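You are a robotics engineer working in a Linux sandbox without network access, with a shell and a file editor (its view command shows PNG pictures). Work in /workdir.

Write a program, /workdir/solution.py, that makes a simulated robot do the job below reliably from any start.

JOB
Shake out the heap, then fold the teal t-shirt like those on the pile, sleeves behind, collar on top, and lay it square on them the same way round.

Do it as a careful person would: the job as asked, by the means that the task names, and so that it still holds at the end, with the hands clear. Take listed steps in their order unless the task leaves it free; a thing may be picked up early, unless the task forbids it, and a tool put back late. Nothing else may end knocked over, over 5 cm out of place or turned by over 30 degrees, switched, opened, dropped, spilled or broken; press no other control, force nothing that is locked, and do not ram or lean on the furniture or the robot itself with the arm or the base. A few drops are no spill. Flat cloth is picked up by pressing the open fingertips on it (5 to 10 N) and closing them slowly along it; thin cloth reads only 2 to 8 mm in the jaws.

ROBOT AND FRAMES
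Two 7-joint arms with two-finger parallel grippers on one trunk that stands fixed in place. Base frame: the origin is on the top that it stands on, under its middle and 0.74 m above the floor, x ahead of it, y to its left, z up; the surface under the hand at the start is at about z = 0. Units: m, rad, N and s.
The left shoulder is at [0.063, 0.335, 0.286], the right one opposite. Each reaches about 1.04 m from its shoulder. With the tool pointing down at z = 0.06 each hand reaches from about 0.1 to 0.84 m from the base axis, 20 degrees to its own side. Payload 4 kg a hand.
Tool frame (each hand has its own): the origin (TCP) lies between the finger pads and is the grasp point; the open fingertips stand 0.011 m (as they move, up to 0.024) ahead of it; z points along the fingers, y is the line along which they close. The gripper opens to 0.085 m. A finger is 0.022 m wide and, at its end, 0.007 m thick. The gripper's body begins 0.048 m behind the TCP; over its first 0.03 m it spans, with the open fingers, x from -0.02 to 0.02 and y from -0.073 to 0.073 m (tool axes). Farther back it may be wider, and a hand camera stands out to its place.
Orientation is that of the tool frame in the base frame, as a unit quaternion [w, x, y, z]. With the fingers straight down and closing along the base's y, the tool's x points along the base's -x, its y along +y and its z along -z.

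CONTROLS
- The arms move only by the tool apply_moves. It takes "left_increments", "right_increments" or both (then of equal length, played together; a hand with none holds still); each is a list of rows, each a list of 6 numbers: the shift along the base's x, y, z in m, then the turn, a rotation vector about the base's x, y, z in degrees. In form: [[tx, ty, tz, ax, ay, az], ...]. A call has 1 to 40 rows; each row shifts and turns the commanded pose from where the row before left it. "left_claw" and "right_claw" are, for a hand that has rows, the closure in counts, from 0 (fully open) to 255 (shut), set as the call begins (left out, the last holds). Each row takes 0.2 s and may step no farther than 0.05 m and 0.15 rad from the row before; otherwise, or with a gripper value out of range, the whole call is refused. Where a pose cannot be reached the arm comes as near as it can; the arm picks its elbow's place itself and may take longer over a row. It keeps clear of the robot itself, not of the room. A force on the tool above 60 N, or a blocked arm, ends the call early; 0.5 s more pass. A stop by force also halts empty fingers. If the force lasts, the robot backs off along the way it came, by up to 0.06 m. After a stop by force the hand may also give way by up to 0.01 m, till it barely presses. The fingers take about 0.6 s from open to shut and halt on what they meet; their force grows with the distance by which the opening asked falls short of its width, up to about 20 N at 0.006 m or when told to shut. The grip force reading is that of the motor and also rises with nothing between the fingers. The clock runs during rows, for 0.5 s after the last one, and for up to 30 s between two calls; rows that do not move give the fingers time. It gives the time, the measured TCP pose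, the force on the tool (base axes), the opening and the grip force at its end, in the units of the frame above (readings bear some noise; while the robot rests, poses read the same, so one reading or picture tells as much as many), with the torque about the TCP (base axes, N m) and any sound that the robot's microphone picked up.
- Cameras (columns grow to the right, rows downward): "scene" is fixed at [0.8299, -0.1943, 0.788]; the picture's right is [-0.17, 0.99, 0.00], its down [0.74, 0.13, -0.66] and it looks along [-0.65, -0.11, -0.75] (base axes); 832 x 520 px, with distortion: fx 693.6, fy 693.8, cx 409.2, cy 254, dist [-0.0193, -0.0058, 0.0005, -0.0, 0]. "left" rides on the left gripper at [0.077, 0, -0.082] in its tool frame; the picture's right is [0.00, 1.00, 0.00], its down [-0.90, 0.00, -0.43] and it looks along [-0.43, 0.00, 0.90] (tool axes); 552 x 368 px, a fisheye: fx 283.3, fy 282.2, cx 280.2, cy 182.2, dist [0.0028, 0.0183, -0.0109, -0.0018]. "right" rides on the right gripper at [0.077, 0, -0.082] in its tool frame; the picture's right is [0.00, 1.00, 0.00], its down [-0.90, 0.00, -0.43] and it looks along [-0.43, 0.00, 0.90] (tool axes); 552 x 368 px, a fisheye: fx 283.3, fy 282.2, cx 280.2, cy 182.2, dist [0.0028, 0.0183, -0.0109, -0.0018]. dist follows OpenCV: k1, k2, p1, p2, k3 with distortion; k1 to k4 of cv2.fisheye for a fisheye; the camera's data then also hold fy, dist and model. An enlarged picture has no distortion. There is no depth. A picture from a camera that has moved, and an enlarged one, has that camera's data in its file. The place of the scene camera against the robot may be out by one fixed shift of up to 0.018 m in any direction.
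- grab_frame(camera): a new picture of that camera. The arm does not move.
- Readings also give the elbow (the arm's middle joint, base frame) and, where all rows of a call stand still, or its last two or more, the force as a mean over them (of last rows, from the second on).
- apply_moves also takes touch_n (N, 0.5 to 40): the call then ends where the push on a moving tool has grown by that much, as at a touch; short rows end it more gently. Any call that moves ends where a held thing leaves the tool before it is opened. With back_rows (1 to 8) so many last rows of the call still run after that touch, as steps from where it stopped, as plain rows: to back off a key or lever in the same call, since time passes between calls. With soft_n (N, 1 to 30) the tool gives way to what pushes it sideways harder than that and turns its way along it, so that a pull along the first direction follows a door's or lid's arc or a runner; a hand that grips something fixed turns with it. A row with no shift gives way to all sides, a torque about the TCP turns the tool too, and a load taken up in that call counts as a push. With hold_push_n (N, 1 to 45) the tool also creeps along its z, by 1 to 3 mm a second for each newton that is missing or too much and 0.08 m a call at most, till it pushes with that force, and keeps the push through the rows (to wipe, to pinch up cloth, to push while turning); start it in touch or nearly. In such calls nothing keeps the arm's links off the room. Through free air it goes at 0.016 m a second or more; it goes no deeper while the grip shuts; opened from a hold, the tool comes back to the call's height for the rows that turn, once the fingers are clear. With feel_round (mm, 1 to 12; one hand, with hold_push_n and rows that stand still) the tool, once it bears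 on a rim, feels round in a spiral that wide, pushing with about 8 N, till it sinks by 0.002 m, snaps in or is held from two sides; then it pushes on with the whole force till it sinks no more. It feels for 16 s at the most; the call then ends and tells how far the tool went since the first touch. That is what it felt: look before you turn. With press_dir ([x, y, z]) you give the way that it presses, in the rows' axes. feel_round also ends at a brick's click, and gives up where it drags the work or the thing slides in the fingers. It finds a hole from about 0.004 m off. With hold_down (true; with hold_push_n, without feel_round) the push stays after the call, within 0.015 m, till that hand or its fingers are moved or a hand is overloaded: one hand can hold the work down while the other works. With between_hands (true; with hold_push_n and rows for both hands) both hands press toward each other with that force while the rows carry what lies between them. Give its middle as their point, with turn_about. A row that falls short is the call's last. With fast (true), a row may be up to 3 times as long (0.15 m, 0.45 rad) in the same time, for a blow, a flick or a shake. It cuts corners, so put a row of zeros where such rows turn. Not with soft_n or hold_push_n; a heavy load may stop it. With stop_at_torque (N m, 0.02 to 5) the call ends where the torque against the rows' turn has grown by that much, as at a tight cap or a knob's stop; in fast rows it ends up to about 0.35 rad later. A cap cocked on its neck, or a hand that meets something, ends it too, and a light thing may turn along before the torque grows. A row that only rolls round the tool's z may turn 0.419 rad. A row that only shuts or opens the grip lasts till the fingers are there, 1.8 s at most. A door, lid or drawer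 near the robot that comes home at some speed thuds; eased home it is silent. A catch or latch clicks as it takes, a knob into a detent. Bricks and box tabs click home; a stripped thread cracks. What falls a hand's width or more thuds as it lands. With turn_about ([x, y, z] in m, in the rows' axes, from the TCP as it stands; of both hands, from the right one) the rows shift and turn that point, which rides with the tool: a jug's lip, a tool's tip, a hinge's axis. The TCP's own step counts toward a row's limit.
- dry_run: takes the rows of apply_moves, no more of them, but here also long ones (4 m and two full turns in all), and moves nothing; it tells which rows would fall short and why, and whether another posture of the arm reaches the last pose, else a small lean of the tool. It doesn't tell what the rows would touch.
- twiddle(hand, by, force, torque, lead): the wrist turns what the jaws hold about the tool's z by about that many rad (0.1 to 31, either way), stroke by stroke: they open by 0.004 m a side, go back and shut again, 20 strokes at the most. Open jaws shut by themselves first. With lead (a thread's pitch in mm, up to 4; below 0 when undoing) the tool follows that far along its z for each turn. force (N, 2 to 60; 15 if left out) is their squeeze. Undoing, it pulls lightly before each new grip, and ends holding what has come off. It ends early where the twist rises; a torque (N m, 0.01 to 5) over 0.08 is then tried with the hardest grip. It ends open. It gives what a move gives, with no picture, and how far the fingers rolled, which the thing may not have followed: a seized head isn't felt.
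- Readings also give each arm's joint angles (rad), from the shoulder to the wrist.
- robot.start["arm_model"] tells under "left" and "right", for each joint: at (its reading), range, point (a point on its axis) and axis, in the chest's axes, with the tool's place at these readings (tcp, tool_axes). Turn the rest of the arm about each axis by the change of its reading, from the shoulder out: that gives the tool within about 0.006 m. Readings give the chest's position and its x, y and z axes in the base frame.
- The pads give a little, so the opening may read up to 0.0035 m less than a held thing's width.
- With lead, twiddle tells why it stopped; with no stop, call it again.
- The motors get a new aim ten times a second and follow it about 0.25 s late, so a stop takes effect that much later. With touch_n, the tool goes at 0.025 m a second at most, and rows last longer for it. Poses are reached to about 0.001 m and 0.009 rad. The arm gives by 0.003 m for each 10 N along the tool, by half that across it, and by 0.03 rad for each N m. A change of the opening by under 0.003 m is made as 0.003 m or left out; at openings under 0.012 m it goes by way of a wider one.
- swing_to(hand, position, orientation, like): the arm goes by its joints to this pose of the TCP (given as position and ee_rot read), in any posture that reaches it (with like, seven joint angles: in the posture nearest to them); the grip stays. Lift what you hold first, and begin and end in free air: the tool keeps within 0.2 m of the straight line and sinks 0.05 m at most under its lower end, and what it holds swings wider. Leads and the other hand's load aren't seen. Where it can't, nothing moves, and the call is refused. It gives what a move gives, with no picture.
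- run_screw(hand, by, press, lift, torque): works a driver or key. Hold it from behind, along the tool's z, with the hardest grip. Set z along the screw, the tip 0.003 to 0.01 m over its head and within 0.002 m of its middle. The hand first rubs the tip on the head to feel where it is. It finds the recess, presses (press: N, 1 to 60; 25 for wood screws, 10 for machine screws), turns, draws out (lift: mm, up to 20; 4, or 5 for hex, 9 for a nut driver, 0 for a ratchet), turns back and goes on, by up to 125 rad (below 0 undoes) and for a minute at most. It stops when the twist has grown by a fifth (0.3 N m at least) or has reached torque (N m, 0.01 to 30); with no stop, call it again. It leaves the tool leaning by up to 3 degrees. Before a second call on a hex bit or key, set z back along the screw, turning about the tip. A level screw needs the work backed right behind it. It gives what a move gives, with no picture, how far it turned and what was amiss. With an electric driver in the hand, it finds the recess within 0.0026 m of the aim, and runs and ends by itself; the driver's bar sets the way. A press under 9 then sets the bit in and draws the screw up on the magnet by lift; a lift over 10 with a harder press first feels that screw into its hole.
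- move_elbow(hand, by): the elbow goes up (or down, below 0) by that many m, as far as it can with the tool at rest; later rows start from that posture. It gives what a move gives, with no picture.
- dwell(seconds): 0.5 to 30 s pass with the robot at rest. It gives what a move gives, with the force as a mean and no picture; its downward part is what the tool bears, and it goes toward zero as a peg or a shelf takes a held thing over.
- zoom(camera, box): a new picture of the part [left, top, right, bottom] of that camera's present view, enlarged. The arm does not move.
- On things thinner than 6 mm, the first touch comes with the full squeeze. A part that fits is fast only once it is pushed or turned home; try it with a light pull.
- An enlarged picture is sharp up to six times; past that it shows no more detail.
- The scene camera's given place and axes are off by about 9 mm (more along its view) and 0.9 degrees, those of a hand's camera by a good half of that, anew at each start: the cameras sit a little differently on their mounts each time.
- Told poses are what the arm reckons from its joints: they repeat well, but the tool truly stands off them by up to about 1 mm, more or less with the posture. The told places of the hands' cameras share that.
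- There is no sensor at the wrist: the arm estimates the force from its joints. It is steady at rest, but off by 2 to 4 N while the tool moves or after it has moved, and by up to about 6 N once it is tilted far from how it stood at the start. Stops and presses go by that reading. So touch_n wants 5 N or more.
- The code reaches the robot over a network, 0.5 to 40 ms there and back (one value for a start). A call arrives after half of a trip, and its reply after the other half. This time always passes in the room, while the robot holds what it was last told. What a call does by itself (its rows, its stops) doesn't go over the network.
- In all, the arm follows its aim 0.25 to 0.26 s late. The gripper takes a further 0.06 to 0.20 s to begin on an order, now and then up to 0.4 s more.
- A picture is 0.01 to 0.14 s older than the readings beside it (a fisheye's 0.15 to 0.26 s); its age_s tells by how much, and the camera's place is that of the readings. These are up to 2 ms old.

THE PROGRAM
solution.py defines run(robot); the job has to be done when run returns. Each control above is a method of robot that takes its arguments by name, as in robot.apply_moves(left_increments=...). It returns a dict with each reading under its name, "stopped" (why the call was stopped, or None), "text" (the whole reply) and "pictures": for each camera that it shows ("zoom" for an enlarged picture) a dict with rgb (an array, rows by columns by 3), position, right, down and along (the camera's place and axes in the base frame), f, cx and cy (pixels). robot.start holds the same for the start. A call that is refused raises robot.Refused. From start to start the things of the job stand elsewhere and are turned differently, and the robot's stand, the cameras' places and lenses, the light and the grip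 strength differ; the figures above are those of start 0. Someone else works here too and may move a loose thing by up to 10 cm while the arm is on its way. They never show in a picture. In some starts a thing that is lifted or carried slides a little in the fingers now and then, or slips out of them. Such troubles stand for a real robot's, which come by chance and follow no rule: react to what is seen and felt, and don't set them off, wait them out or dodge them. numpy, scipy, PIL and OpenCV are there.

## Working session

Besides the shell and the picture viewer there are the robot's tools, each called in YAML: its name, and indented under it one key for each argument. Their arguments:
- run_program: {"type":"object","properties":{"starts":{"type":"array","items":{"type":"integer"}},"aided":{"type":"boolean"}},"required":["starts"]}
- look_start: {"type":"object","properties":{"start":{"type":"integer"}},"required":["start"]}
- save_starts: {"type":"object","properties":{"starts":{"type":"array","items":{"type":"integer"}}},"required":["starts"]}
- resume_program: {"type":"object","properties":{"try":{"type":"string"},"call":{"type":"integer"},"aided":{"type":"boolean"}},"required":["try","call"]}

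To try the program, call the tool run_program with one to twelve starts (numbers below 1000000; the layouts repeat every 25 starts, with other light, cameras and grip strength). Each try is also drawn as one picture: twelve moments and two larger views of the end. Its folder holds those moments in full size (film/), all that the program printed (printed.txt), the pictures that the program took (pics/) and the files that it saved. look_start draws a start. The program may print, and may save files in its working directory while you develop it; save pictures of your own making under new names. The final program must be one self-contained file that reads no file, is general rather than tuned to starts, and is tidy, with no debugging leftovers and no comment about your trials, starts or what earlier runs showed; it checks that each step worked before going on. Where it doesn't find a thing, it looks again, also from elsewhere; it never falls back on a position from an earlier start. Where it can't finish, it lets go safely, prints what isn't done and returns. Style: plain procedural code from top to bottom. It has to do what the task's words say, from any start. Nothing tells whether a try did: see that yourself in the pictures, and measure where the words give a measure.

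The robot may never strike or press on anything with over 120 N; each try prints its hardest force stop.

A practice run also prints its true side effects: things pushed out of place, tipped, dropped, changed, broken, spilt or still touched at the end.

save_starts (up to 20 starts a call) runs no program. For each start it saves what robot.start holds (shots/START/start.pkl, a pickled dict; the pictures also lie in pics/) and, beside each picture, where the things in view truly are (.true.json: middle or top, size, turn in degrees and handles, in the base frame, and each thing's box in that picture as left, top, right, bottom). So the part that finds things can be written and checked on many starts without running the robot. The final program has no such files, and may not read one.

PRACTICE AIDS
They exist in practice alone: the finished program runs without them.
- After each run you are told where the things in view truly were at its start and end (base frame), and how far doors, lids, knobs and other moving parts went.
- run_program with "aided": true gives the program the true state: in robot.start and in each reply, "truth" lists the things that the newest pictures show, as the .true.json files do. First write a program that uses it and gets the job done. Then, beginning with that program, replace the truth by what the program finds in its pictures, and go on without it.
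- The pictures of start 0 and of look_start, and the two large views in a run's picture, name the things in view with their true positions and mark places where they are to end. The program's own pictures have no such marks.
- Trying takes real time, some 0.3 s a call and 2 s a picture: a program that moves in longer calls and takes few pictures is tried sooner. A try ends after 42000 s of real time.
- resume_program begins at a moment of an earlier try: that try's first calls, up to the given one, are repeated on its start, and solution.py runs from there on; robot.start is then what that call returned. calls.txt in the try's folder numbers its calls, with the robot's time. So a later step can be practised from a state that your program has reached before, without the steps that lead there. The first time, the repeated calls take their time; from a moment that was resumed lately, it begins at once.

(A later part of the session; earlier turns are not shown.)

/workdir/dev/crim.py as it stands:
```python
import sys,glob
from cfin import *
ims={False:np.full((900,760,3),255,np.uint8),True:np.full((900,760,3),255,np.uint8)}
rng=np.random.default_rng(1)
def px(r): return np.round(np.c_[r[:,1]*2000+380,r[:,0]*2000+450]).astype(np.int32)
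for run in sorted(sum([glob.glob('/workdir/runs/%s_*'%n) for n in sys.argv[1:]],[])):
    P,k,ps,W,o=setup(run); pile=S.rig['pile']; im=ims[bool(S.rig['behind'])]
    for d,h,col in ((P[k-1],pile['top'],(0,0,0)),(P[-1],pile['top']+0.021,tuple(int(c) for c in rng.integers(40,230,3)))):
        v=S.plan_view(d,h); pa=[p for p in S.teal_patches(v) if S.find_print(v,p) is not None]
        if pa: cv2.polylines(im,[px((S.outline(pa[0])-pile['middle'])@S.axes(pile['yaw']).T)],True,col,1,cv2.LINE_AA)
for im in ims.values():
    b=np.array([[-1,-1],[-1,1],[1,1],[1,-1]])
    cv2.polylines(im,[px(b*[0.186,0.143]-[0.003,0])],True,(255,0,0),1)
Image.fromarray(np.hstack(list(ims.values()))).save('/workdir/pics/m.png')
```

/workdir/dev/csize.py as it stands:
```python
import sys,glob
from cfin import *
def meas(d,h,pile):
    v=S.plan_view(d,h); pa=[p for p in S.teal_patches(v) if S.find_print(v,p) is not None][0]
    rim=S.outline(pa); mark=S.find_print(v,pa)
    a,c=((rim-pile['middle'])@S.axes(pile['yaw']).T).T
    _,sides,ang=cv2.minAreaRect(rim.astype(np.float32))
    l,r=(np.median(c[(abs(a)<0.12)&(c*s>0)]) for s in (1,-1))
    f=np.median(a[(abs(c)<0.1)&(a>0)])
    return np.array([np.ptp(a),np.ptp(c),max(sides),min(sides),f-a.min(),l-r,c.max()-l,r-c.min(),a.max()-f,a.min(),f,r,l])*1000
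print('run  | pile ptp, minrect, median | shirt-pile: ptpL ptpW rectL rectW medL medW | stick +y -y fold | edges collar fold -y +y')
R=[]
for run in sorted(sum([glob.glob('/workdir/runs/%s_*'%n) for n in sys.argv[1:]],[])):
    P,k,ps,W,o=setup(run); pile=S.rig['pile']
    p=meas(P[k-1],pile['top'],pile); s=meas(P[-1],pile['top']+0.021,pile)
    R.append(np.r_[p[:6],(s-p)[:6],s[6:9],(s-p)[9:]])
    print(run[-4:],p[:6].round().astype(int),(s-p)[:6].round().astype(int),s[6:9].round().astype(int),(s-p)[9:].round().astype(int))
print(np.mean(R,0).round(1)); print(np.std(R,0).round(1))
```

run_program:
  starts: [2045,2046,2047,2048,2049,2050,2051,2052,2053,2054,2056,2068]

```text
start 2045: the program ran to its end; ended at 201 s after 106 calls; force stops 0; side effects: none; picture: runs/038_start2045/film.png
truly, at the start (base frame, m): teal t-shirt middle [0.36, -0.294, 0.041], its own corners (two of the hem, then the upper outer ends) [[0.347, -0.199, 0.009], [0.382, -0.302, 0.001], [0.253, -0.208, 0.008], [0.424, -0.218, 0.001]], the middle of its top edge [0.325, -0.4, 0.004], 12% lying open; folded teal t-shirt middle [0.362, 0.11, 0.029], turned 94.0 degrees; folded teal t-shirt middle [0.346, 0.101, 0.009], turned 91.0 degrees
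truly, at the end (base frame, m): teal t-shirt middle [0.374, 0.109, 0.051], its own corners (two of the hem, then the upper outer ends) [[0.237, 0.11, 0.043], [0.236, 0.173, 0.05], [0.341, 0.06, 0.048], [0.319, 0.148, 0.04]], the middle of its top edge [0.188, 0.102, 0.041], 29% lying open; folded teal t-shirt middle [0.362, 0.11, 0.029], turned 94.0 degrees
The shirt lies folded on the pile.

start 2046: the program ran to its end; ended at 211 s after 108 calls; force stops 0; side effects: none; picture: runs/038_start2046/film.png
truly, at the start (base frame, m): teal t-shirt middle [0.36, -0.294, 0.041], its own corners (two of the hem, then the upper outer ends) [[0.347, -0.199, 0.009], [0.382, -0.302, 0.001], [0.253, -0.208, 0.008], [0.424, -0.218, 0.001]], the middle of its top edge [0.325, -0.4, 0.004], 12% lying open; folded teal t-shirt middle [0.367, 0.144, 0.029], turned 93.0 degrees; folded teal t-shirt middle [0.352, 0.137, 0.009], turned 90.0 degrees
truly, at the end (base frame, m): teal t-shirt middle [0.375, 0.148, 0.051], its own corners (two of the hem, then the upper outer ends) [[0.226, 0.131, 0.046], [0.232, 0.209, 0.049], [0.338, 0.101, 0.055], [0.332, 0.182, 0.04]], the middle of its top edge [0.194, 0.141, 0.041], 28% lying open; folded teal t-shirt middle [0.368, 0.144, 0.029], turned 93.0 degrees; folded teal t-shirt middle [0.352, 0.137, 0.009], turned 90.0 degrees
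The shirt lies folded on the pile.

start 2047: the program ran to its end; ended at 200 s after 108 calls; force stops 0; side effects: none; picture: runs/038_start2047/film.png
truly, at the start (base frame, m): teal t-shirt middle [0.36, -0.294, 0.041], its own corners (two of the hem, then the upper outer ends) [[0.347, -0.199, 0.009], [0.382, -0.302, 0.001], [0.253, -0.208, 0.008], [0.424, -0.218, 0.001]], the middle of its top edge [0.325, -0.4, 0.004], 12% lying open; folded teal t-shirt middle [0.361, 0.126, 0.029], turned 91.0 degrees; folded teal t-shirt middle [0.344, 0.121, 0.009], turned 89.0 degrees
truly, at the end (base frame, m): teal t-shirt middle [0.372, 0.126, 0.05], its own corners (two of the hem, then the upper outer ends) [[0.233, 0.124, 0.043], [0.228, 0.2, 0.048], [0.337, 0.073, 0.055], [0.325, 0.17, 0.04]], the middle of its top edge [0.187, 0.126, 0.043], 29% lying open; folded teal t-shirt middle [0.361, 0.127, 0.029], turned 91.0 degrees
The shirt lies folded on the pile.

start 2048: the program ran to its end; ended at 197 s after 108 calls; force stops 0; side effects: none; picture: runs/038_start2048/film.png
truly, at the start (base frame, m): teal t-shirt middle [0.36, -0.294, 0.041], its own corners (two of the hem, then the upper outer ends) [[0.347, -0.199, 0.009], [0.382, -0.302, 0.001], [0.253, -0.208, 0.008], [0.424, -0.218, 0.001]], the middle of its top edge [0.325, -0.4, 0.004], 12% lying open; folded teal t-shirt middle [0.361, 0.126, 0.029], turned 91.0 degrees; folded teal t-shirt middle [0.344, 0.121, 0.009], turned 89.0 degrees
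truly, at the end (base frame, m): teal t-shirt middle [0.366, 0.124, 0.051], its own corners (two of the hem, then the upper outer ends) [[0.228, 0.123, 0.041], [0.23, 0.194, 0.049], [0.328, 0.08, 0.048], [0.322, 0.157, 0.04]], the middle of its top edge [0.176, 0.125, 0.044], 30% lying open; folded teal t-shirt middle [0.361, 0.126, 0.029], turned 91.0 degrees
The shirt lies folded on the pile.

start 2049: the program ran to its end; ended at 201 s after 108 calls; force stops 0; side effects: none; picture: runs/038_start2049/film.png
truly, at the start (base frame, m): teal t-shirt middle [0.36, -0.294, 0.041], its own corners (two of the hem, then the upper outer ends) [[0.347, -0.199, 0.009], [0.382, -0.302, 0.001], [0.253, -0.208, 0.008], [0.424, -0.218, 0.001]], the middle of its top edge [0.325, -0.4, 0.004], 12% lying open; folded teal t-shirt middle [0.361, 0.126, 0.029], turned 91.0 degrees; folded teal t-shirt middle [0.344, 0.121, 0.009], turned 89.0 degrees
truly, at the end (base frame, m): teal t-shirt middle [0.377, 0.126, 0.052], its own corners (two of the hem, then the upper outer ends) [[0.261, 0.147, 0.044], [0.228, 0.206, 0.047], [0.341, 0.086, 0.058], [0.326, 0.166, 0.041]], the middle of its top edge [0.191, 0.127, 0.041], 28% lying open; folded teal t-shirt middle [0.361, 0.127, 0.029], turned 91.0 degrees
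The shirt lies folded on the pile.

start 2050: the program ran to its end; ended at 202 s after 108 calls; force stops 0; side effects: none; picture: runs/038_start2050/film.png
truly, at the start (base frame, m): teal t-shirt middle [0.36, -0.294, 0.041], its own corners (two of the hem, then the upper outer ends) [[0.347, -0.199, 0.009], [0.382, -0.302, 0.001], [0.253, -0.208, 0.008], [0.424, -0.218, 0.001]], the middle of its top edge [0.325, -0.4, 0.004], 12% lying open; folded teal t-shirt middle [0.367, 0.128, 0.029], turned 93.0 degrees; folded teal t-shirt middle [0.352, 0.12, 0.009], turned 90.0 degrees
truly, at the end (base frame, m): teal t-shirt middle [0.374, 0.132, 0.051], its own corners (two of the hem, then the upper outer ends) [[0.238, 0.142, 0.045], [0.238, 0.213, 0.05], [0.338, 0.08, 0.049], [0.321, 0.169, 0.04]], the middle of its top edge [0.193, 0.128, 0.041], 28% lying open; folded teal t-shirt middle [0.367, 0.128, 0.029], turned 93.0 degrees
The shirt lies folded on the pile.

start 2051: the program ran to its end; ended at 193 s after 107 calls; force stops 0; side effects: none; picture: runs/038_start2051/film.png
truly, at the start (base frame, m): teal t-shirt middle [0.36, -0.294, 0.041], its own corners (two of the hem, then the upper outer ends) [[0.347, -0.199, 0.009], [0.382, -0.302, 0.001], [0.253, -0.208, 0.008], [0.424, -0.218, 0.001]], the middle of its top edge [0.325, -0.4, 0.004], 12% lying open; folded teal t-shirt middle [0.361, 0.111, 0.029], turned 91.0 degrees; folded teal t-shirt middle [0.344, 0.106, 0.009], turned 88.0 degrees
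truly, at the end (base frame, m): teal t-shirt middle [0.374, 0.109, 0.05], its own corners (two of the hem, then the upper outer ends) [[0.227, 0.091, 0.041], [0.229, 0.178, 0.047], [0.334, 0.071, 0.048], [0.339, 0.145, 0.04]], the middle of its top edge [0.188, 0.101, 0.043], 29% lying open; folded teal t-shirt middle [0.361, 0.111, 0.029], turned 91.0 degrees
The shirt lies folded on the pile.

start 2052: the program ran to its end; ended at 227 s after 117 calls; force stops 0; side effects: none; picture: runs/038_start2052/film.png
truly, at the start (base frame, m): teal t-shirt middle [-0.188, 0.038, 0.041], its own corners (two of the hem, then the upper outer ends) [[-0.246, -0.038, 0.009], [-0.198, 0.06, 0.001], [-0.173, -0.099, 0.008], [-0.287, 0.03, 0.001]], the middle of its top edge [-0.088, 0.089, 0.004], 12% lying open
truly, at the end (base frame, m): teal t-shirt middle [-0.521, -0.263, 0.051], its own corners (two of the hem, then the upper outer ends) [[-0.407, -0.34, 0.041], [-0.469, -0.406, 0.041], [-0.472, -0.264, 0.04], [-0.493, -0.347, 0.045]], the middle of its top edge [-0.387, -0.396, 0.042], 30% lying open; folded teal t-shirt middle [-0.508, -0.273, 0.029], turned -135.0 degrees; folded teal t-shirt middle [-0.493, -0.282, 0.009], turned -137.0 degrees
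The shirt lies folded on the pile.

start 2053: the program ran to its end; ended at 232 s after 117 calls; force stops 0; side effects: none; picture: runs/038_start2053/film.png
truly, at the start (base frame, m): teal t-shirt middle [-0.188, 0.038, 0.041], its own corners (two of the hem, then the upper outer ends) [[-0.246, -0.038, 0.009], [-0.198, 0.06, 0.001], [-0.173, -0.099, 0.008], [-0.287, 0.03, 0.001]], the middle of its top edge [-0.088, 0.089, 0.004], 12% lying open
truly, at the end (base frame, m): teal t-shirt middle [-0.53, -0.289, 0.05], its own corners (two of the hem, then the upper outer ends) [[-0.391, -0.362, 0.043], [-0.464, -0.429, 0.048], [-0.461, -0.308, 0.04], [-0.531, -0.347, 0.047]], the middle of its top edge [-0.389, -0.402, 0.041], 29% lying open; folded teal t-shirt middle [-0.523, -0.286, 0.029], turned -133.0 degrees; folded teal t-shirt middle [-0.507, -0.293, 0.009], turned -135.0 degrees
The shirt lies folded on the pile.

start 2054: the program ran to its end; ended at 205 s after 108 calls; force stops 0; side effects: none; picture: runs/038_start2054/film.png
truly, at the start (base frame, m): teal t-shirt middle [0.36, -0.294, 0.041], its own corners (two of the hem, then the upper outer ends) [[0.347, -0.199, 0.009], [0.382, -0.302, 0.001], [0.253, -0.208, 0.008], [0.424, -0.218, 0.001]], the middle of its top edge [0.325, -0.4, 0.004], 12% lying open; folded teal t-shirt middle [0.366, 0.117, 0.029], turned 91.0 degrees; folded teal t-shirt middle [0.349, 0.112, 0.009], turned 89.0 degrees
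truly, at the end (base frame, m): teal t-shirt middle [0.375, 0.113, 0.051], its own corners (two of the hem, then the upper outer ends) [[0.238, 0.112, 0.044], [0.234, 0.183, 0.047], [0.338, 0.071, 0.055], [0.325, 0.149, 0.044]], the middle of its top edge [0.187, 0.11, 0.043], 29% lying open; folded teal t-shirt middle [0.366, 0.117, 0.029], turned 91.0 degrees
The shirt lies folded on the pile.

start 2056: the program ran to its end; ended at 232 s after 116 calls; force stops 0; side effects: none; picture: runs/038_start2056/film.png
truly, at the start (base frame, m): teal t-shirt middle [-0.188, 0.038, 0.041], its own corners (two of the hem, then the upper outer ends) [[-0.246, -0.038, 0.009], [-0.198, 0.06, 0.001], [-0.173, -0.099, 0.008], [-0.287, 0.03, 0.001]], the middle of its top edge [-0.088, 0.089, 0.004], 12% lying open
truly, at the end (base frame, m): teal t-shirt middle [-0.512, -0.257, 0.051], its own corners (two of the hem, then the upper outer ends) [[-0.37, -0.314, 0.041], [-0.447, -0.36, 0.043], [-0.443, -0.269, 0.04], [-0.502, -0.326, 0.048]], the middle of its top edge [-0.368, -0.397, 0.045], 30% lying open; folded teal t-shirt middle [-0.499, -0.27, 0.029], turned -134.0 degrees; folded teal t-shirt middle [-0.484, -0.278, 0.009], turned -136.0 degrees
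The shirt lies folded on the pile.

start 2068: the program ran to its end; ended at 228 s after 116 calls; force stops 0; side effects: none; picture: runs/038_start2068/film.png
truly, at the start (base frame, m): teal t-shirt middle [-0.188, 0.038, 0.041], its own corners (two of the hem, then the upper outer ends) [[-0.246, -0.038, 0.009], [-0.198, 0.06, 0.001], [-0.173, -0.099, 0.008], [-0.287, 0.03, 0.001]], the middle of its top edge [-0.088, 0.089, 0.004], 12% lying open
truly, at the end (base frame, m): teal t-shirt middle [-0.518, -0.257, 0.051], its own corners (two of the hem, then the upper outer ends) [[-0.363, -0.323, 0.041], [-0.434, -0.347, 0.047], [-0.468, -0.268, 0.04], [-0.495, -0.317, 0.049]], the middle of its top edge [-0.385, -0.392, 0.044], 28% lying open; folded teal t-shirt middle [-0.503, -0.267, 0.029], turned -133.0 degrees; folded teal t-shirt middle [-0.487, -0.275, 0.009], turned -136.0 degrees
The shirt lies folded on the pile.
```

```bash
cd /workdir; cp solution.py dev/sol_038.py; cp -r src dev/src_038; python dev/cfin.py 038 2>&1 | tail -14; python dev/csize.py 038 2>&1 | tail -14; python dev/crim.py 038 2>&1 | tail -14
```

```text
2045 pile 0.352 0.273 top 0.036 over collar/fold/-y/+y [11.  8.  7. 10.] print [-4. -6.] rot -1.7 crease 0.024
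2046 pile 0.351 0.273 top 0.034 over collar/fold/-y/+y [11.  4. -1. 11.] print [-0. -4.] rot -0.8 crease 0.021
2047 pile 0.349 0.271 top 0.034 over collar/fold/-y/+y [6. 4. 5. 9.] print [ 4. -6.] rot -1.3 crease 0.018
2048 pile 0.352 0.273 top 0.036 over collar/fold/-y/+y [18. -2. 11. 12.] print [-5. -1.] rot 0.2 crease 0.030
2049 pile 0.347 0.271 top 0.035 over collar/fold/-y/+y [ 6. 12.  3.  8.] print [-1. -6.] rot -0.6 crease 0.021
2050 pile 0.351 0.272 top 0.035 over collar/fold/-y/+y [13. -0. -1. 14.] print [-2. -0.] rot 0.2 crease 0.025
2051 pile 0.353 0.274 top 0.036 over collar/fold/-y/+y [8. 6. 9. 9.] print [ 7. -9.] rot 0.5 crease 0.020
2052 pile 0.351 0.272 top 0.034 over collar/fold/-y/+y [10. 16. 12. 14.] print [ 2. -6.] rot -1.5 crease 0.023
2053 pile 0.348 0.270 top 0.033 over collar/fold/-y/+y [20. -3. 14. 10.] print [-2.  2.] rot 4.5 crease 0.022
2054 pile 0.350 0.272 top 0.036 over collar/fold/-y/+y [12.  4. 15.  3.] print [  0. -11.] rot 0.3 crease 0.017
2056 pile 0.350 0.271 top 0.036 over collar/fold/-y/+y [15. 15. 13.  6.] print [-0.  2.] rot 0.3 crease 0.018
2068 pile 0.348 0.270 top 0.033 over collar/fold/-y/+y [ 3. 18.  7.  6.] print [8. 3.] rot 0.2 crease 0.021
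2047 [350 276 350 276 349 271] [5 5 5 4 2 3] [6 1 4] [-3 -1 -2  1]
2048 [354 279 354 279 352 274] [ 9 13  8 13 10 12] [4 2 2] [-14  -5  -6   6]
2049 [350 277 350 277 347 271] [11  2 11  2  6  0] [4 3 8] [-4  2  2  2]
2050 [353 278 353 278 351 273] [6 3 6 3 5 2] [5 1 3] [-10  -5   4   6]
2051 [354 279 354 279 353 274] [7 9 6 9 1 8] [5 2 7] [-4 -3 -6  2]
2052 [351 278 351 278 351 273] [22 16 19 17  8 15] [ 2  4 14] [-8  0 -6  9]
2053 [350 276 350 276 348 270] [10 16  9 14 10 11] [1 9 2] [-17  -6  -4   7]
2054 [351 277 351 277 350 272] [10  9  8 11  7 12] [1 2 4] [ -9  -2 -12   1]
2056 [352 276 352 276 350 271] [24 10 25  9 17  7] [2 7 8] [-12   5  -4   3]
2068 [349 275 349 275 348 270] [16  4 17  3  7  0] [ 1  8 10] [-1  6  4  3]
[351.6 277.4 351.6 277.4 350.2 272.1  11.7   8.   11.4   7.6   6.9   6.2
   3.5   3.5   6.2  -8.1  -1.2  -2.5   3.7]
[1.7 1.4 1.7 1.4 1.7 1.3 5.6 4.8 5.8 5.1 4.3 5.3 2.2 2.7 3.5 4.5 3.9 4.6
 2.8]
```

View /workdir/pics/m.png

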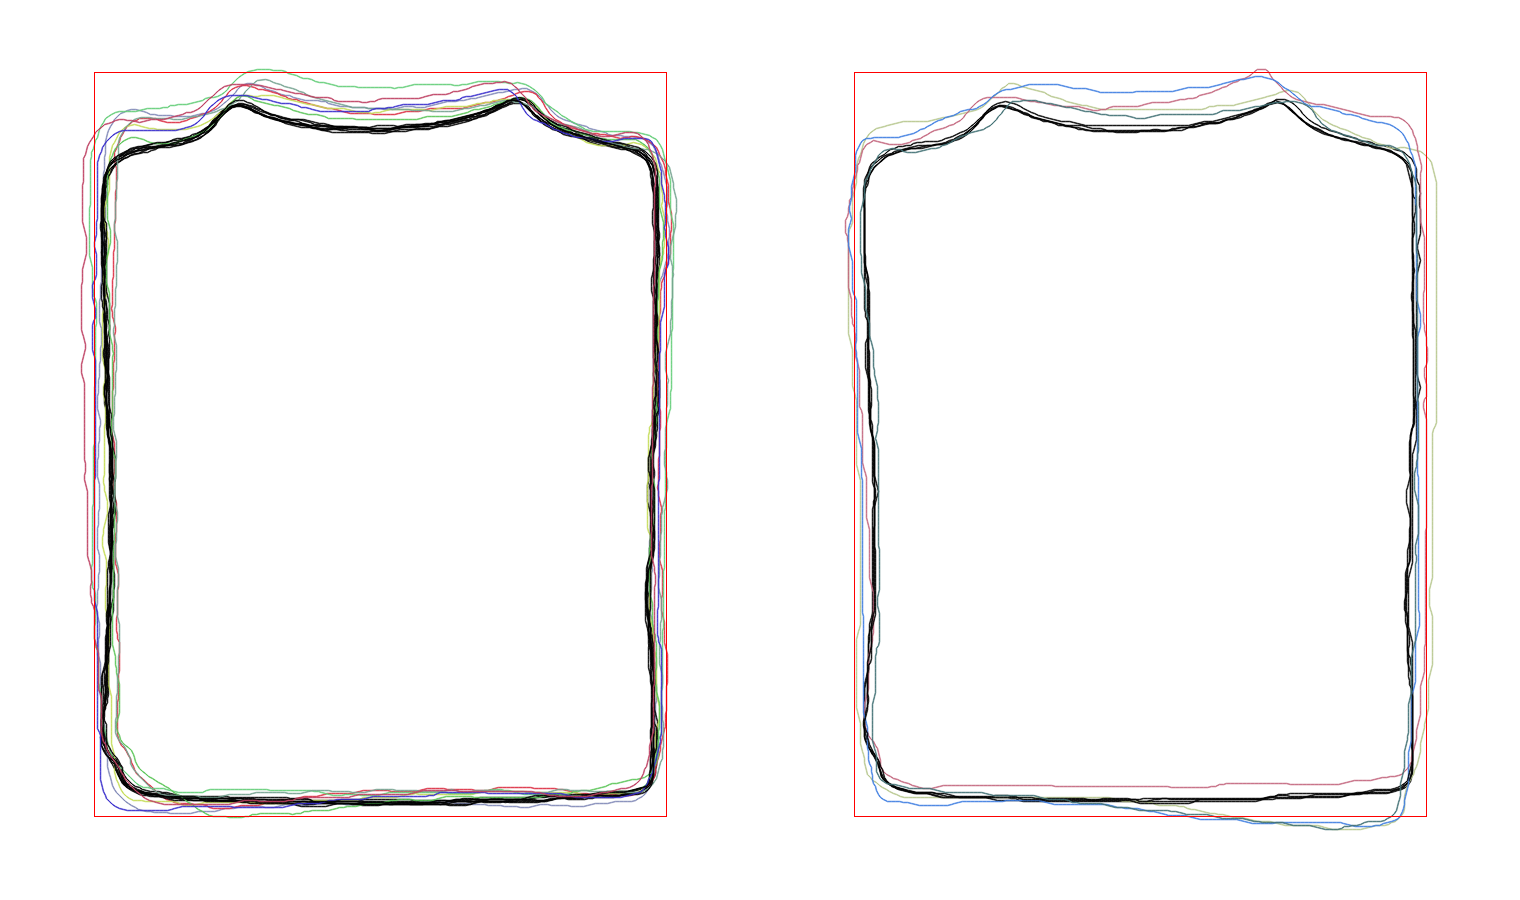

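```bash
cd /workdir; cat dev/csize.py; cat dev/crim.py; cat dev/cfin.py; python dev/csize.py 038 | head -3
```

```text
import sys,glob
from cfin import *
def meas(d,h,pile):
    v=S.plan_view(d,h); pa=[p for p in S.teal_patches(v) if S.find_print(v,p) is not None][0]
    rim=S.outline(pa); mark=S.find_print(v,pa)
    a,c=((rim-pile['middle'])@S.axes(pile['yaw']).T).T
    _,sides,ang=cv2.minAreaRect(rim.astype(np.float32))
    l,r=(np.median(c[(abs(a)<0.12)&(c*s>0)]) for s in (1,-1))
    f=np.median(a[(abs(c)<0.1)&(a>0)])
    return np.array([np.ptp(a),np.ptp(c),max(sides),min(sides),f-a.min(),l-r,c.max()-l,r-c.min(),a.max()-f,a.min(),f,r,l])*1000
print('run  | pile ptp, minrect, median | shirt-pile: ptpL ptpW rectL rectW medL medW | stick +y -y fold | edges collar fold -y +y')
R=[]
for run in sorted(sum([glob.glob('/workdir/runs/%s_*'%n) for n in sys.argv[1:]],[])):
    P,k,ps,W,o=setup(run); pile=S.rig['pile']
    p=meas(P[k-1],pile['top'],pile); s=meas(P[-1],pile['top']+0.021,pile)
    R.append(np.r_[p[:6],(s-p)[:6],s[6:9],(s-p)[9:]])
    print(run[-4:],p[:6].round().astype(int),(s-p)[:6].round().astype(int),s[6:9].round().astype(int),(s-p)[9:].round().astype(int))
print(np.mean(R,0).round(1)); print(np.std(R,0).round(1))
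import sys,glob
from cfin import *
ims={False:np.full((900,760,3),255,np.uint8),True:np.full((900,760,3),255,np.uint8)}
rng=np.random.default_rng(1)
def px(r): return np.round(np.c_[r[:,1]*2000+380,r[:,0]*2000+450]).astype(np.int32)
for run in sorted(sum([glob.glob('/workdir/runs/%s_*'%n) for n in sys.argv[1:]],[])):
    P,k,ps,W,o=setup(run); pile=S.rig['pile']; im=ims[bool(S.rig['behind'])]
    for d,h,col in ((P[k-1],pile['top'],(0,0,0)),(P[-1],pile['top']+0.021,tuple(int(c) for c in rng.integers(40,230,3)))):
        v=S.plan_view(d,h); pa=[p for p in S.teal_patches(v) if S.find_print(v,p) is not None]
        if pa: cv2.polylines(im,[px((S.outline(pa[0])-pile['middle'])@S.axes(pile['yaw']).T)],True,col,1,cv2.LINE_AA)
for im in ims.values():
    b=np.array([[-1,-1],[-1,1],[1,1],[1,-1]])
    cv2.polylines(im,[px(b*[0.186,0.143]-[0.003,0])],True,(255,0,0),1)
Image.fromarray(np.hstack(list(ims.values()))).save('/workdir/pics/m.png')
"""plan views of the last right picture of clean runs: cfin.py NNN [first count]"""
import sys, glob, json, os
sys.path.insert(0,'/workdir/src')
import numpy as np, cv2
from PIL import Image
import sol as S
def load(p):
    d=json.load(open(p[:-4]+'.json')); d['rgb']=np.array(Image.open(p).convert('RGB')); d['hand']='right'
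    return d
def towork(d,W,o):
    d=dict(d)
    for n in ('right','down','along'): d[n]=np.array(d[n])@W
    d['position']=np.array(d['position'])@W+o
    return d
def setup(run):
    ps=sorted(glob.glob(run+'/pics/*_right.png'))[1:]
    P=[load(p) for p in ps]
    behind=P[0]['position'][0]<0
    S.rig.clear(); S.rig.update(mount={'right':np.zeros(6),'left':np.zeros(6)},behind=behind)
    W=np.eye(3); o=np.zeros(3)
    if behind:
        W=S.turn([0,0,np.pi])
        for d in P[:4]:
            pl=S.find_pile(towork(d,W,o),0.04)
            if pl: break
        W=S.turn([0,0,np.radians(180+pl['yaw'])]); o=np.r_[S.TRUNK_PLACE,0]
    P=[towork(d,W,o) for d in P]
    k=[i for i,d in enumerate(P) if d['position'][2]<0.33][0]
    S.rig['pile']=S.find_pile(P[k-1],0.04)
    h=S.true_up_camera(P[k-1:k+4],0.04)
    S.rig['pile']=S.find_pile(P[k-1],h)
    return P,k,ps,W,o
def view(d,h,pile,res=0.001,half=0.22):
    g=np.arange(-half,half,res)
    A,B=np.meshgrid(g,np.arange(-0.19,0.19,res),indexing='ij')
    pts=pile['middle']+np.stack([A,B],-1)@S.axes(pile['yaw'])
    uv=S.pixels(d,np.dstack([pts,np.full(A.shape,h)]),S.rig['mount']['right']).astype(np.float32)
    im=cv2.remap(S.balanced(d['rgb']),uv[...,0],uv[...,1],cv2.INTER_CUBIC)
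    im=(255*(np.clip(im,0,255)/255)**0.6).astype(np.uint8)
    L,Wd=pile['length']/2,pile['width']/2
    cv2.rectangle(im,(int((0.19-Wd)/res),int((half-L)/res)),(int((0.19+Wd)/res),int((half+L)/res)),(255,255,0),1)
    return im
if __name__=='__main__':
    T=[]
    for run in sorted(glob.glob('/workdir/runs/%s_*'%sys.argv[1])):
        P,k,ps,W,o=setup(run); pile=S.rig['pile']
        v=S.plan_view(P[-1],pile['top']+0.015); pa=S.teal_patches(v)[0]; mark=S.find_print(v,pa)
        rel=(S.outline(pa)-pile['middle'])@S.axes(pile['yaw']).T
        L,Wd=pile['length']/2,pile['width']/2
        ov=np.array([-rel[:,0].min()-L,rel[:,0].max()-L,-rel[:,1].min()-Wd,rel[:,1].max()-Wd])*1000
        print(run[-4:],'pile %.3f %.3f top %.3f'%(2*L,2*Wd,pile['top']),'over collar/fold/-y/+y',ov.round(),
          'print',None if mark is None else (((mark-pile['print']).mean(0)@S.axes(pile['yaw']).T)*1000).round(),
          'rot %.1f'%(S.bearing(mark[1]-mark[0])-S.bearing(pile['print'][1]-pile['print'][0])) if mark is not None else '',
          'crease %.3f'%S.creasing(v,pa,mark.mean(0)) if mark is not None else '')
        im=view(P[-1],pile['top']+0.015,pile)
        cv2.putText(im,run[-4:],(4,16),0,0.5,(255,0,0),1); T.append(im)
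    while len(T)%4: T.append(0*T[0])
    Image.fromarray(np.vstack([np.hstack(T[i:i+4]) for i in range(0,len(T),4)])).save('/workdir/pics/m.png')
run  | pile ptp, minrect, median | shirt-pile: ptpL ptpW rectL rectW medL medW | stick +y -y fold | edges collar fold -y +y
2045 [353 279 353 279 352 274] [12  7 12  5  9  4] [8 1 4] [-8  1 -4  0]
2046 [352 278 352 278 351 273] [9 2 9 1 2 0] [5 1 9] [-7 -5  4  4]
```

```bash
cd /workdir; python dev/cfin.py 038 >/dev/null 2>&1
```

```text
(no output)
```

View /workdir/pics/m.png

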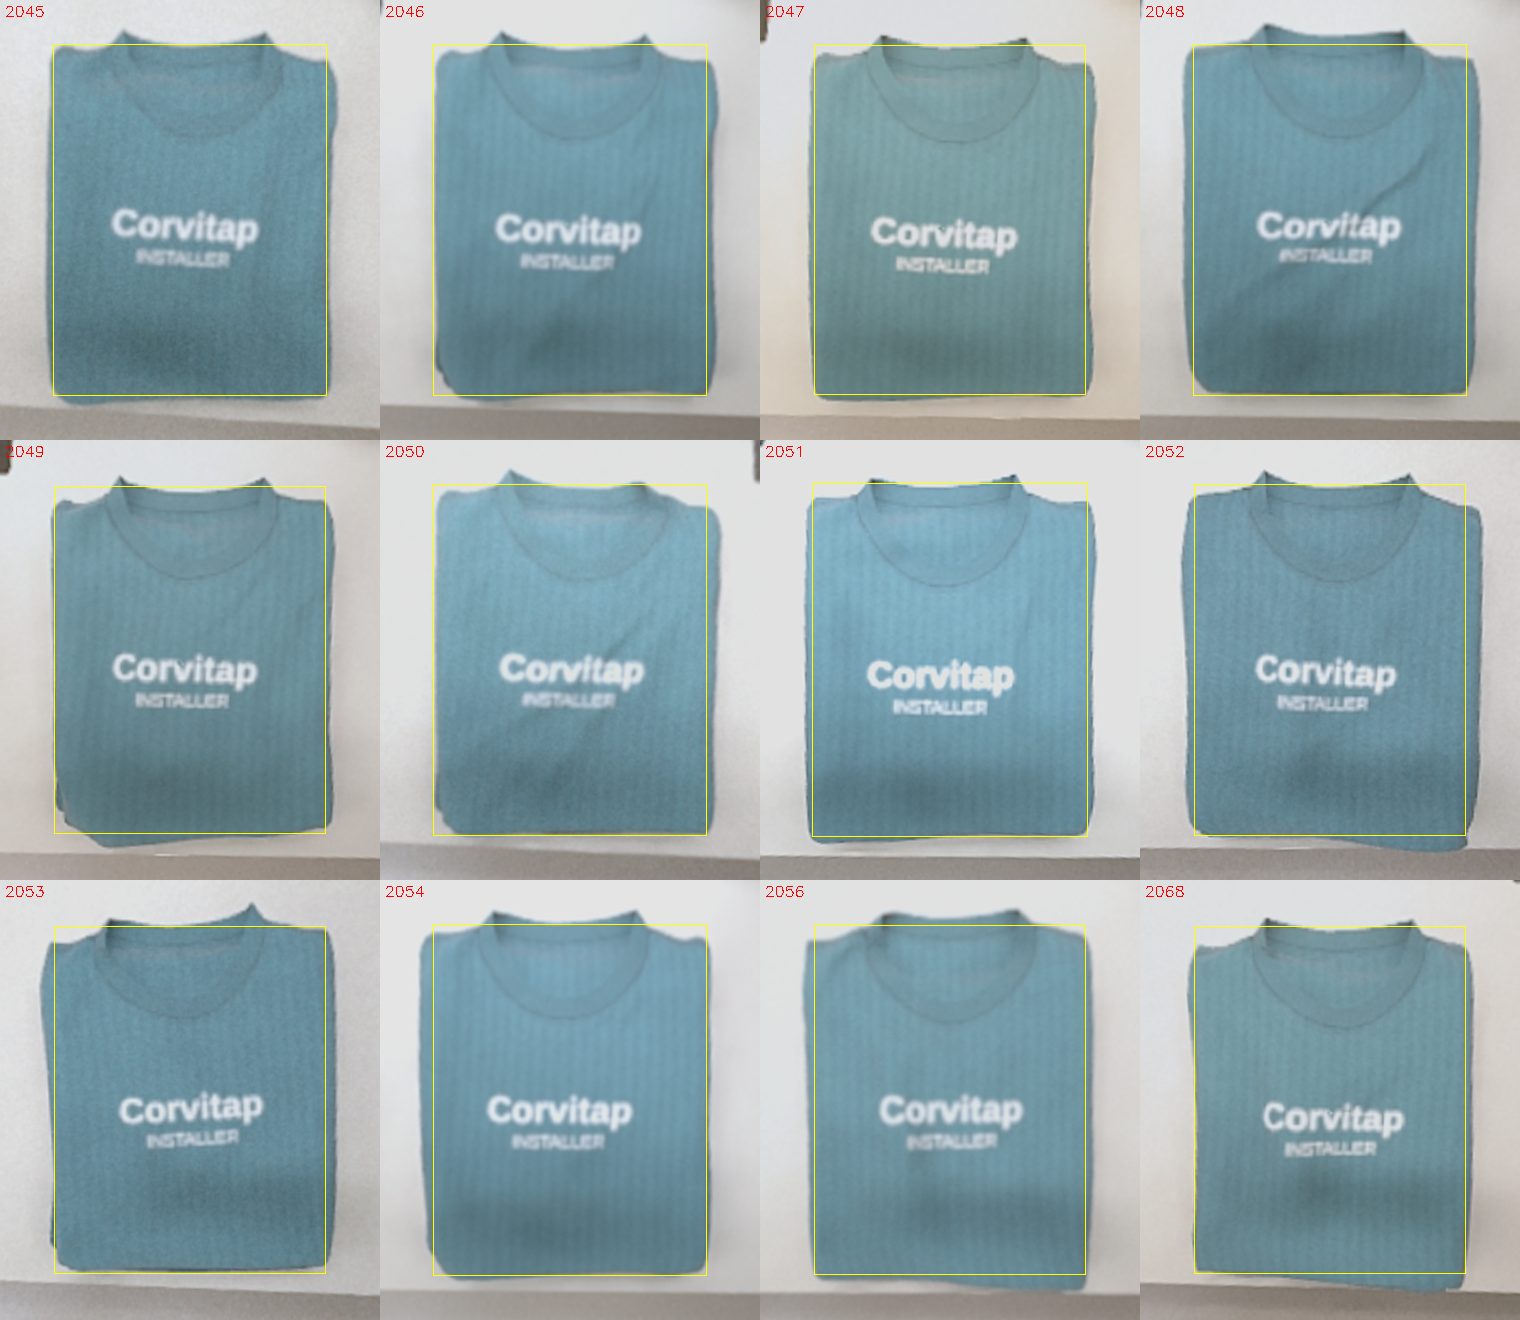

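```bash
cd /workdir; cat dev/cside.py; python dev/cfin.py 034 | cut -c1-4,30-; python dev/cfin.py 035 | cut -c1-4,30-; python dev/cside.py 2048 2050 2047 2053 2052 2049
```

```text
import sys,glob,numpy as np,cv2
from PIL import Image
T=[]
for n in sys.argv[1:]:
    run=sorted(glob.glob('/workdir/runs/*_start'+n))[-1]
    im=np.array(Image.open(sorted(glob.glob(run+'/film/*.png'))[-1]).convert('RGB')).astype(float)
    t=(im[...,1:].min(-1)-im[...,0])/(im.sum(-1)+30)>0.06
    t=cv2.morphologyEx(t.astype(np.uint8),cv2.MORPH_OPEN,np.ones((7,7)))
    r,c=np.nonzero(t)
    if len(r)==0: print(n,'none'); continue
    H,W=t.shape; s=int(H*0.55); r0=min(max(r.min()-10,0),H-s); c0=min(max(c.min()-10,0),W-s)
    q=cv2.resize((255*(im[r0:r0+s,c0:c0+s]/255)**0.6).astype(np.uint8),(500,500),interpolation=cv2.INTER_CUBIC)
    cv2.putText(q,n,(4,16),0,0.5,(255,0,0),1); T.append(q)
while len(T)%3: T.append(0*T[0])
Image.fromarray(np.vstack([np.hstack(T[i:i+3]) for i in range(0,len(T),3)])).save('/workdir/pics/m.png')
200036 over collar/fold/-y/+y [10. 12. 10.  8.] print [-2. -6.] rot 0.2 crease 0.019
200135 over collar/fold/-y/+y [16. 12. 16. 10.] print [-6. -6.] rot 0.8 crease 0.017
200236 over collar/fold/-y/+y [23.  6. 11. 11.] print [-9.  4.] rot 3.2 crease 0.020
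200333 over collar/fold/-y/+y [ 9. 19. 15. 13.] print [4. 2.] rot 0.5 crease 0.019
200434 over collar/fold/-y/+y [13. 14.  4. 17.] print [-4.  0.] rot -0.7 crease 0.022
200536 over collar/fold/-y/+y [13.  3.  7. 10.] print [-4. -3.] rot -0.3 crease 0.020
200635 over collar/fold/-y/+y [12. 19. 13. 18.] print [-5. -5.] rot -1.8 crease 0.021
200735 over collar/fold/-y/+y [ 4. 10.  8.  6.] print [ 8. -8.] rot 1.9 crease 0.023
200838 over collar/fold/-y/+y [20.  4.  8. 16.] print [-9.  1.] rot -0.3 crease 0.025
200932 over collar/fold/-y/+y [11. 14. 10. 10.] print [-3. -9.] rot -0.5 crease 0.024
201036 over collar/fold/-y/+y [12.  6.  5. 15.] print [ 0. -5.] rot 0.3 crease 0.019
201136 over collar/fold/-y/+y [ 9.  7. 10. 13.] print [-1. -4.] rot 0.0 crease 0.020
201236 over collar/fold/-y/+y [ 3. 15. 12.  8.] print [  6. -10.] rot 1.6 crease 0.019
201336 over collar/fold/-y/+y [11.  8.  8.  5.] print [  3. -10.] rot 0.7 crease 0.022
201436 over collar/fold/-y/+y [ 7.  5. 17.  8.] print [ 2. -5.] rot -1.1 crease 0.022
201533 over collar/fold/-y/+y [2. 5. 2. 8.] print [ 9. -8.] rot 1.0 crease 0.020
201632 over collar/fold/-y/+y [-2.  8.  8.  8.] print [11. -5.] rot 1.3 crease 0.035
201733 over collar/fold/-y/+y [ 7.  2.  3. 14.] print [10. -4.] rot 0.5 crease 0.019
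201835 over collar/fold/-y/+y [15. 18. 15.  3.] print [ -4. -11.] rot -0.9 crease 0.023
201937 over collar/fold/-y/+y [16. -2. 14.  5.] print [-3. -8.] rot -0.6 crease 0.017
202737 over collar/fold/-y/+y [-0. 22. 16. 13.] print [15.  2.] rot -0.3 crease 0.024
202836 over collar/fold/-y/+y [ 8.  8. 15. 12.] print [5. 0.] rot -0.0 crease 0.019
203134 over collar/fold/-y/+y [20.  4.  9. 17.] print [-10.   0.] rot 1.0 crease 0.019
204333 over collar/fold/-y/+y [10.  6. 15. 11.] print [ 4. -8.] rot 2.6 crease 0.020
2052 none
```

View /workdir/pics/m.png

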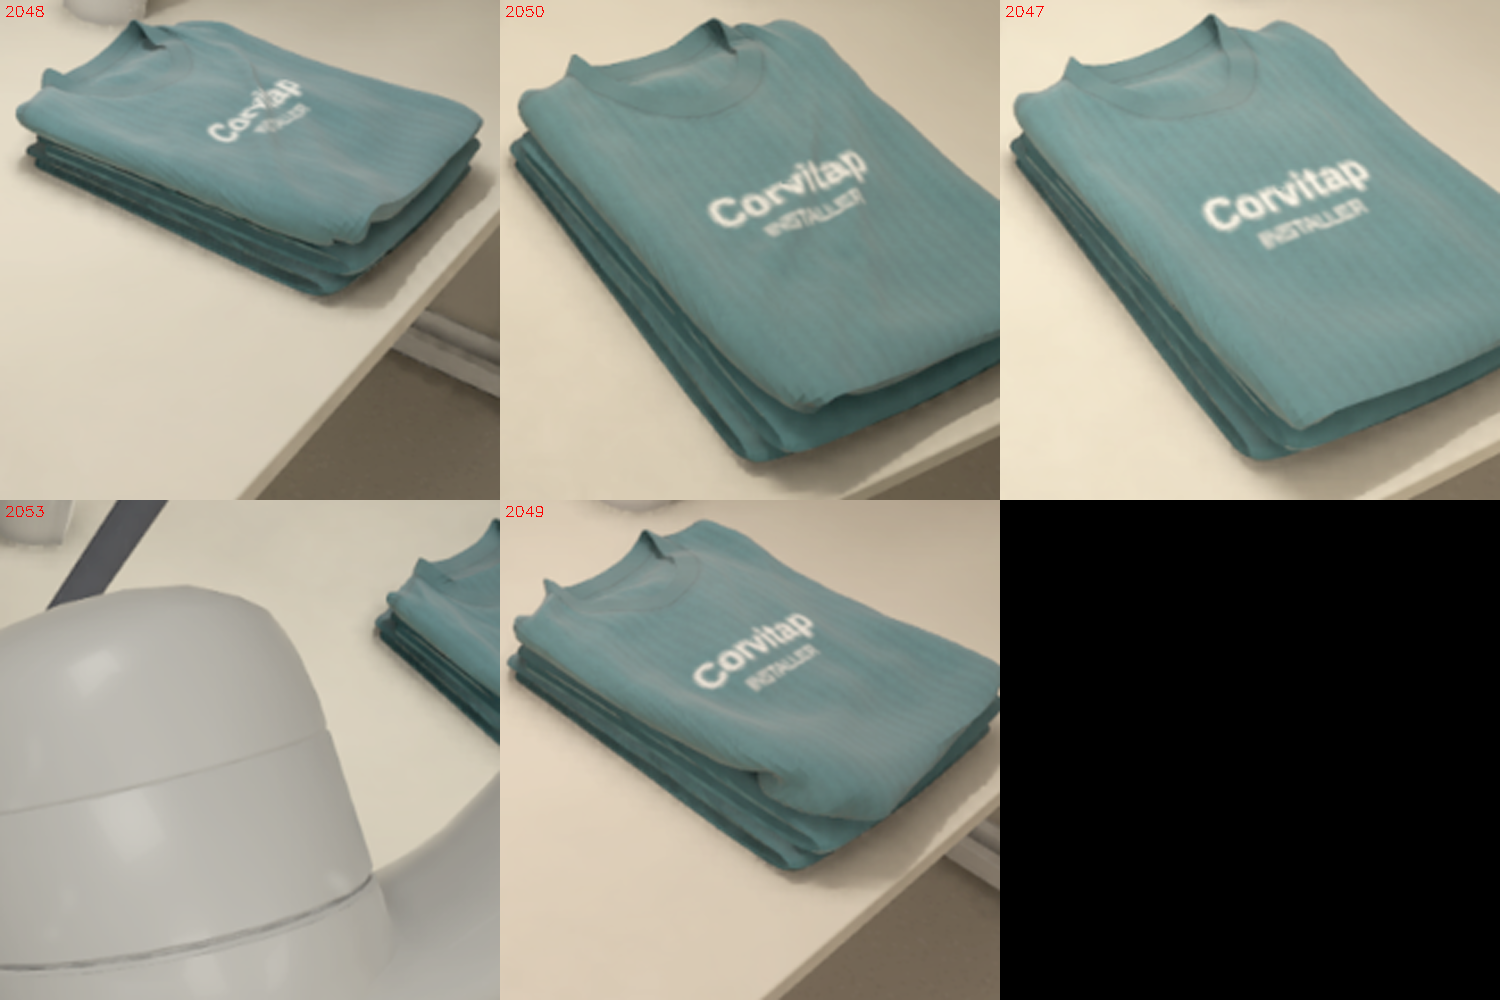

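```bash
cd /workdir; cmp solution.py dev/sol_038.py && echo same; python dev/cfin.py 035 >/dev/null; cp pics/m.png pics/m35.png; python dev/cfin.py 034 > /dev/null; cp pics/m.png pics/m34.png
```

```text
same
```

View /workdir/pics/m35.png

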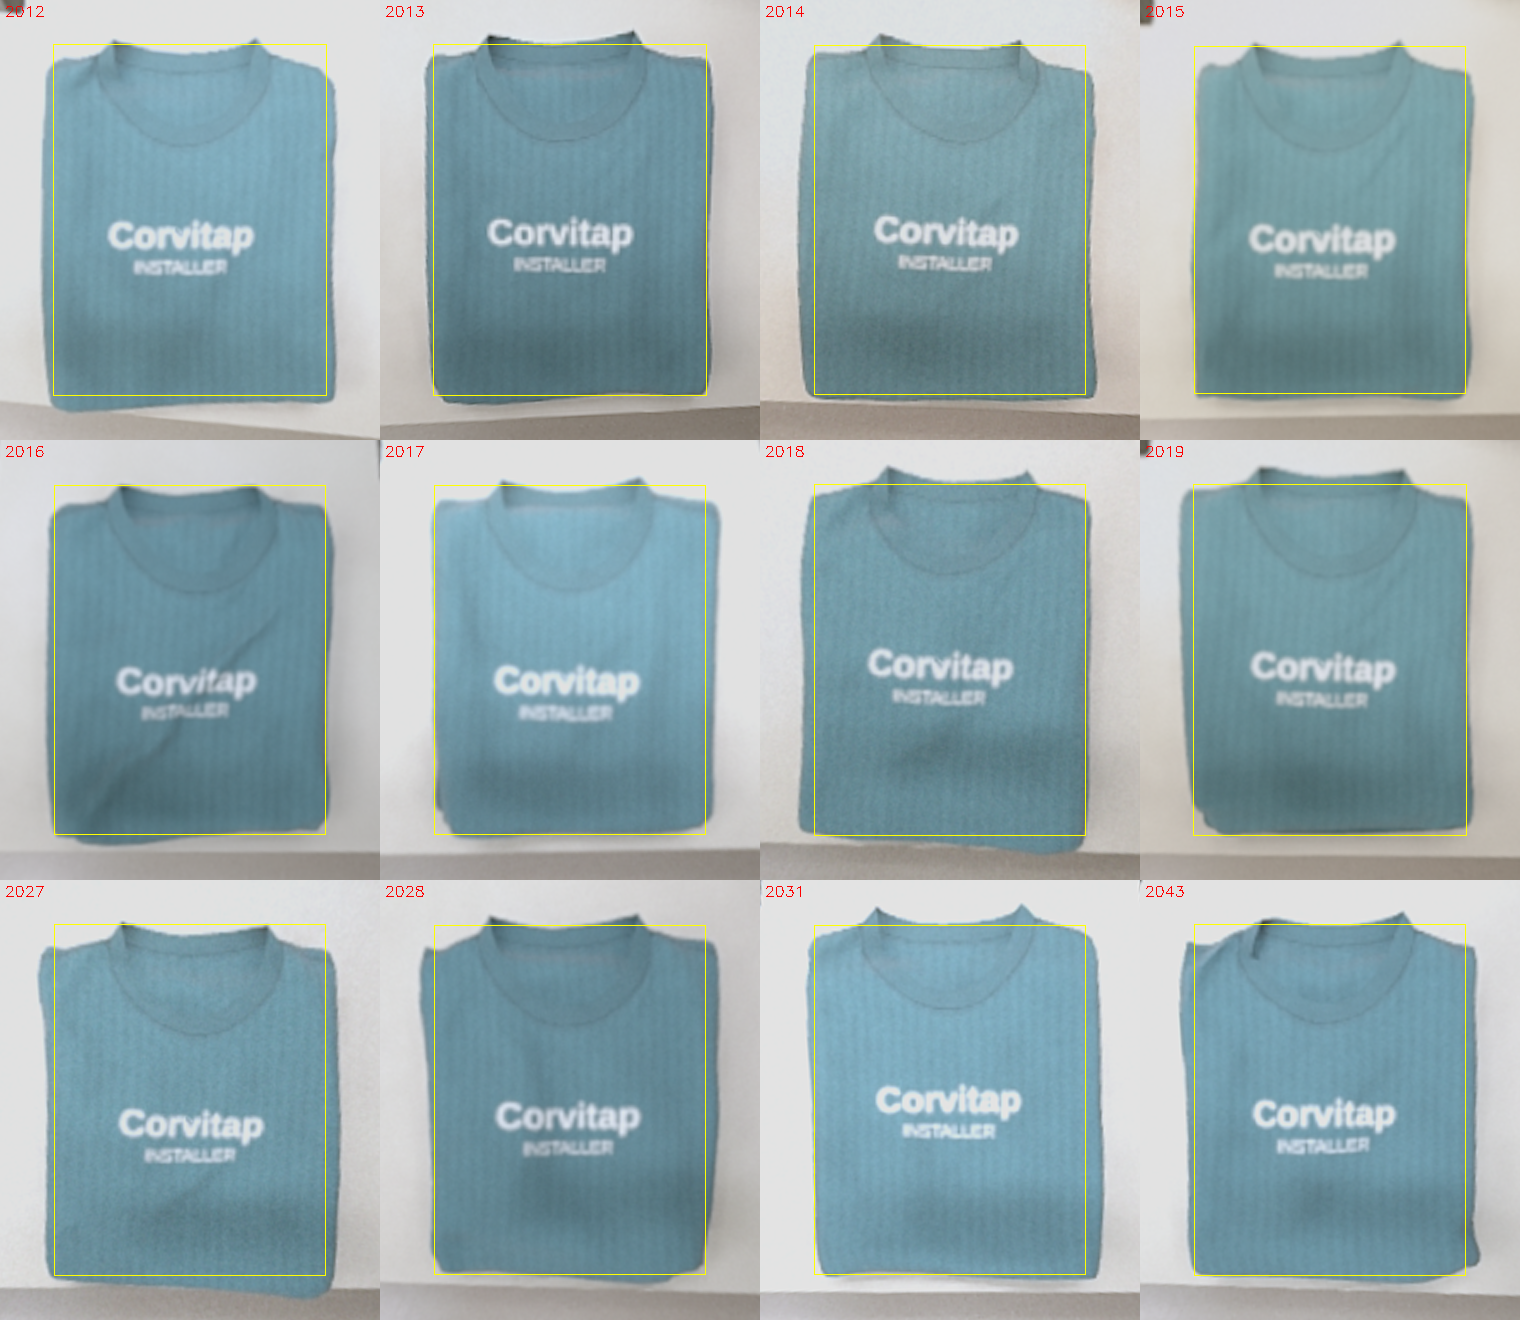

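```bash
cd /workdir; grep -h "!! stopped\|!! .*slid\|!! .*sound" runs/0{2[4-9],3*}_*/log.txt 2>/dev/null | sed 's/[0-9.]\+/N/g' | cut -c1-130 | sort | uniq -c | sort -rn | head; grep -l "failed" runs/03[458]*/printed.txt runs/028*/printed.txt; ls runs | cut -c1-3 | sort | uniq -c | tail -16 | tr '\n' ' '; echo; cat dev/shg.py
```

```text
     16    !! stopped stopped in row N (left hand): the held thing left the tool; the commanded pose is now the measured one
      8    !! stopped stopped in row N (right hand): the held thing left the tool; the commanded pose is now the measured one
      1    !! stopped stopped in row N (right hand): the arm was blocked (upper arm on something outside); the commanded pose is now the m
runs/028_start1005/printed.txt
runs/028_start1007/printed.txt
runs/028_start1018/printed.txt
     12 023      12 024      12 025      12 026      12 027      12 028      12 029      12 030      12 031      12 032      12 033      12 034      12 035      12 036      12 037      12 038 
import sys,glob,re,pickle; sys.path.insert(0,'/workdir/dev')
from top import *
ims=[]
for d in sorted(sum([glob.glob('/workdir/runs/'+a+'*') for a in sys.argv[1:]],[])):
    L=open(d+'/log.txt').read().split('\n'); n=0; T=int(d.split('start')[-1])%25 in (2,3,6,18)
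    for i,l in enumerate(L):
        if '-> find_shoulders' in l:
            n+=1
            if 'None' in l: continue
            sh=eval(l.split('find_shoulders')[1]); tag=[x.split()[0] for x in L[:i] if re.match(r'\s+p\d+_',x)][-1]
            j=next((k for k in range(i+1,len(L)) if re.match(r'\s+p\d+_',L[k])),None)
            if j is None: continue
            g=[re.findall(r' g([\d.]+)/',x) for x in L[i:j] if 'fold_in_half' in x and ' g' in x]
            g=[x for x in g if max(map(float,x))<12]
            res=[x for x in L[j:j+5] if 'find_half' in x or 'find_overh' in x or 'INJECT' in x]
            ok='?' if not res else ('BAD' if 'None' in res[0] else 'ok')
            print(d[-13:],'T' if T else 'n',n,tag[:4],ok,' '.join('/'.join(x) for x in g[1:][::2]))
            if n>1 and T:
                x,y,_=sh['right']; im=top(f'{d}/{tag}.pkl',(x-0.16,x+0.14,y-0.17,y+0.08),0.005,0.0015,False); cv2.circle(im,(int(0.17/0.0015),int(0.16/0.0015)),3,(255,0,255),-1)
                b=top(f'{d}/{L[j].split()[0]}.pkl',(0.05,0.65,-0.3,0.4),0.03,0.003); h=min(len(im),len(b)); ims.append(np.hstack([im[:h],b[:h]]))
sheet(ims,4)
```

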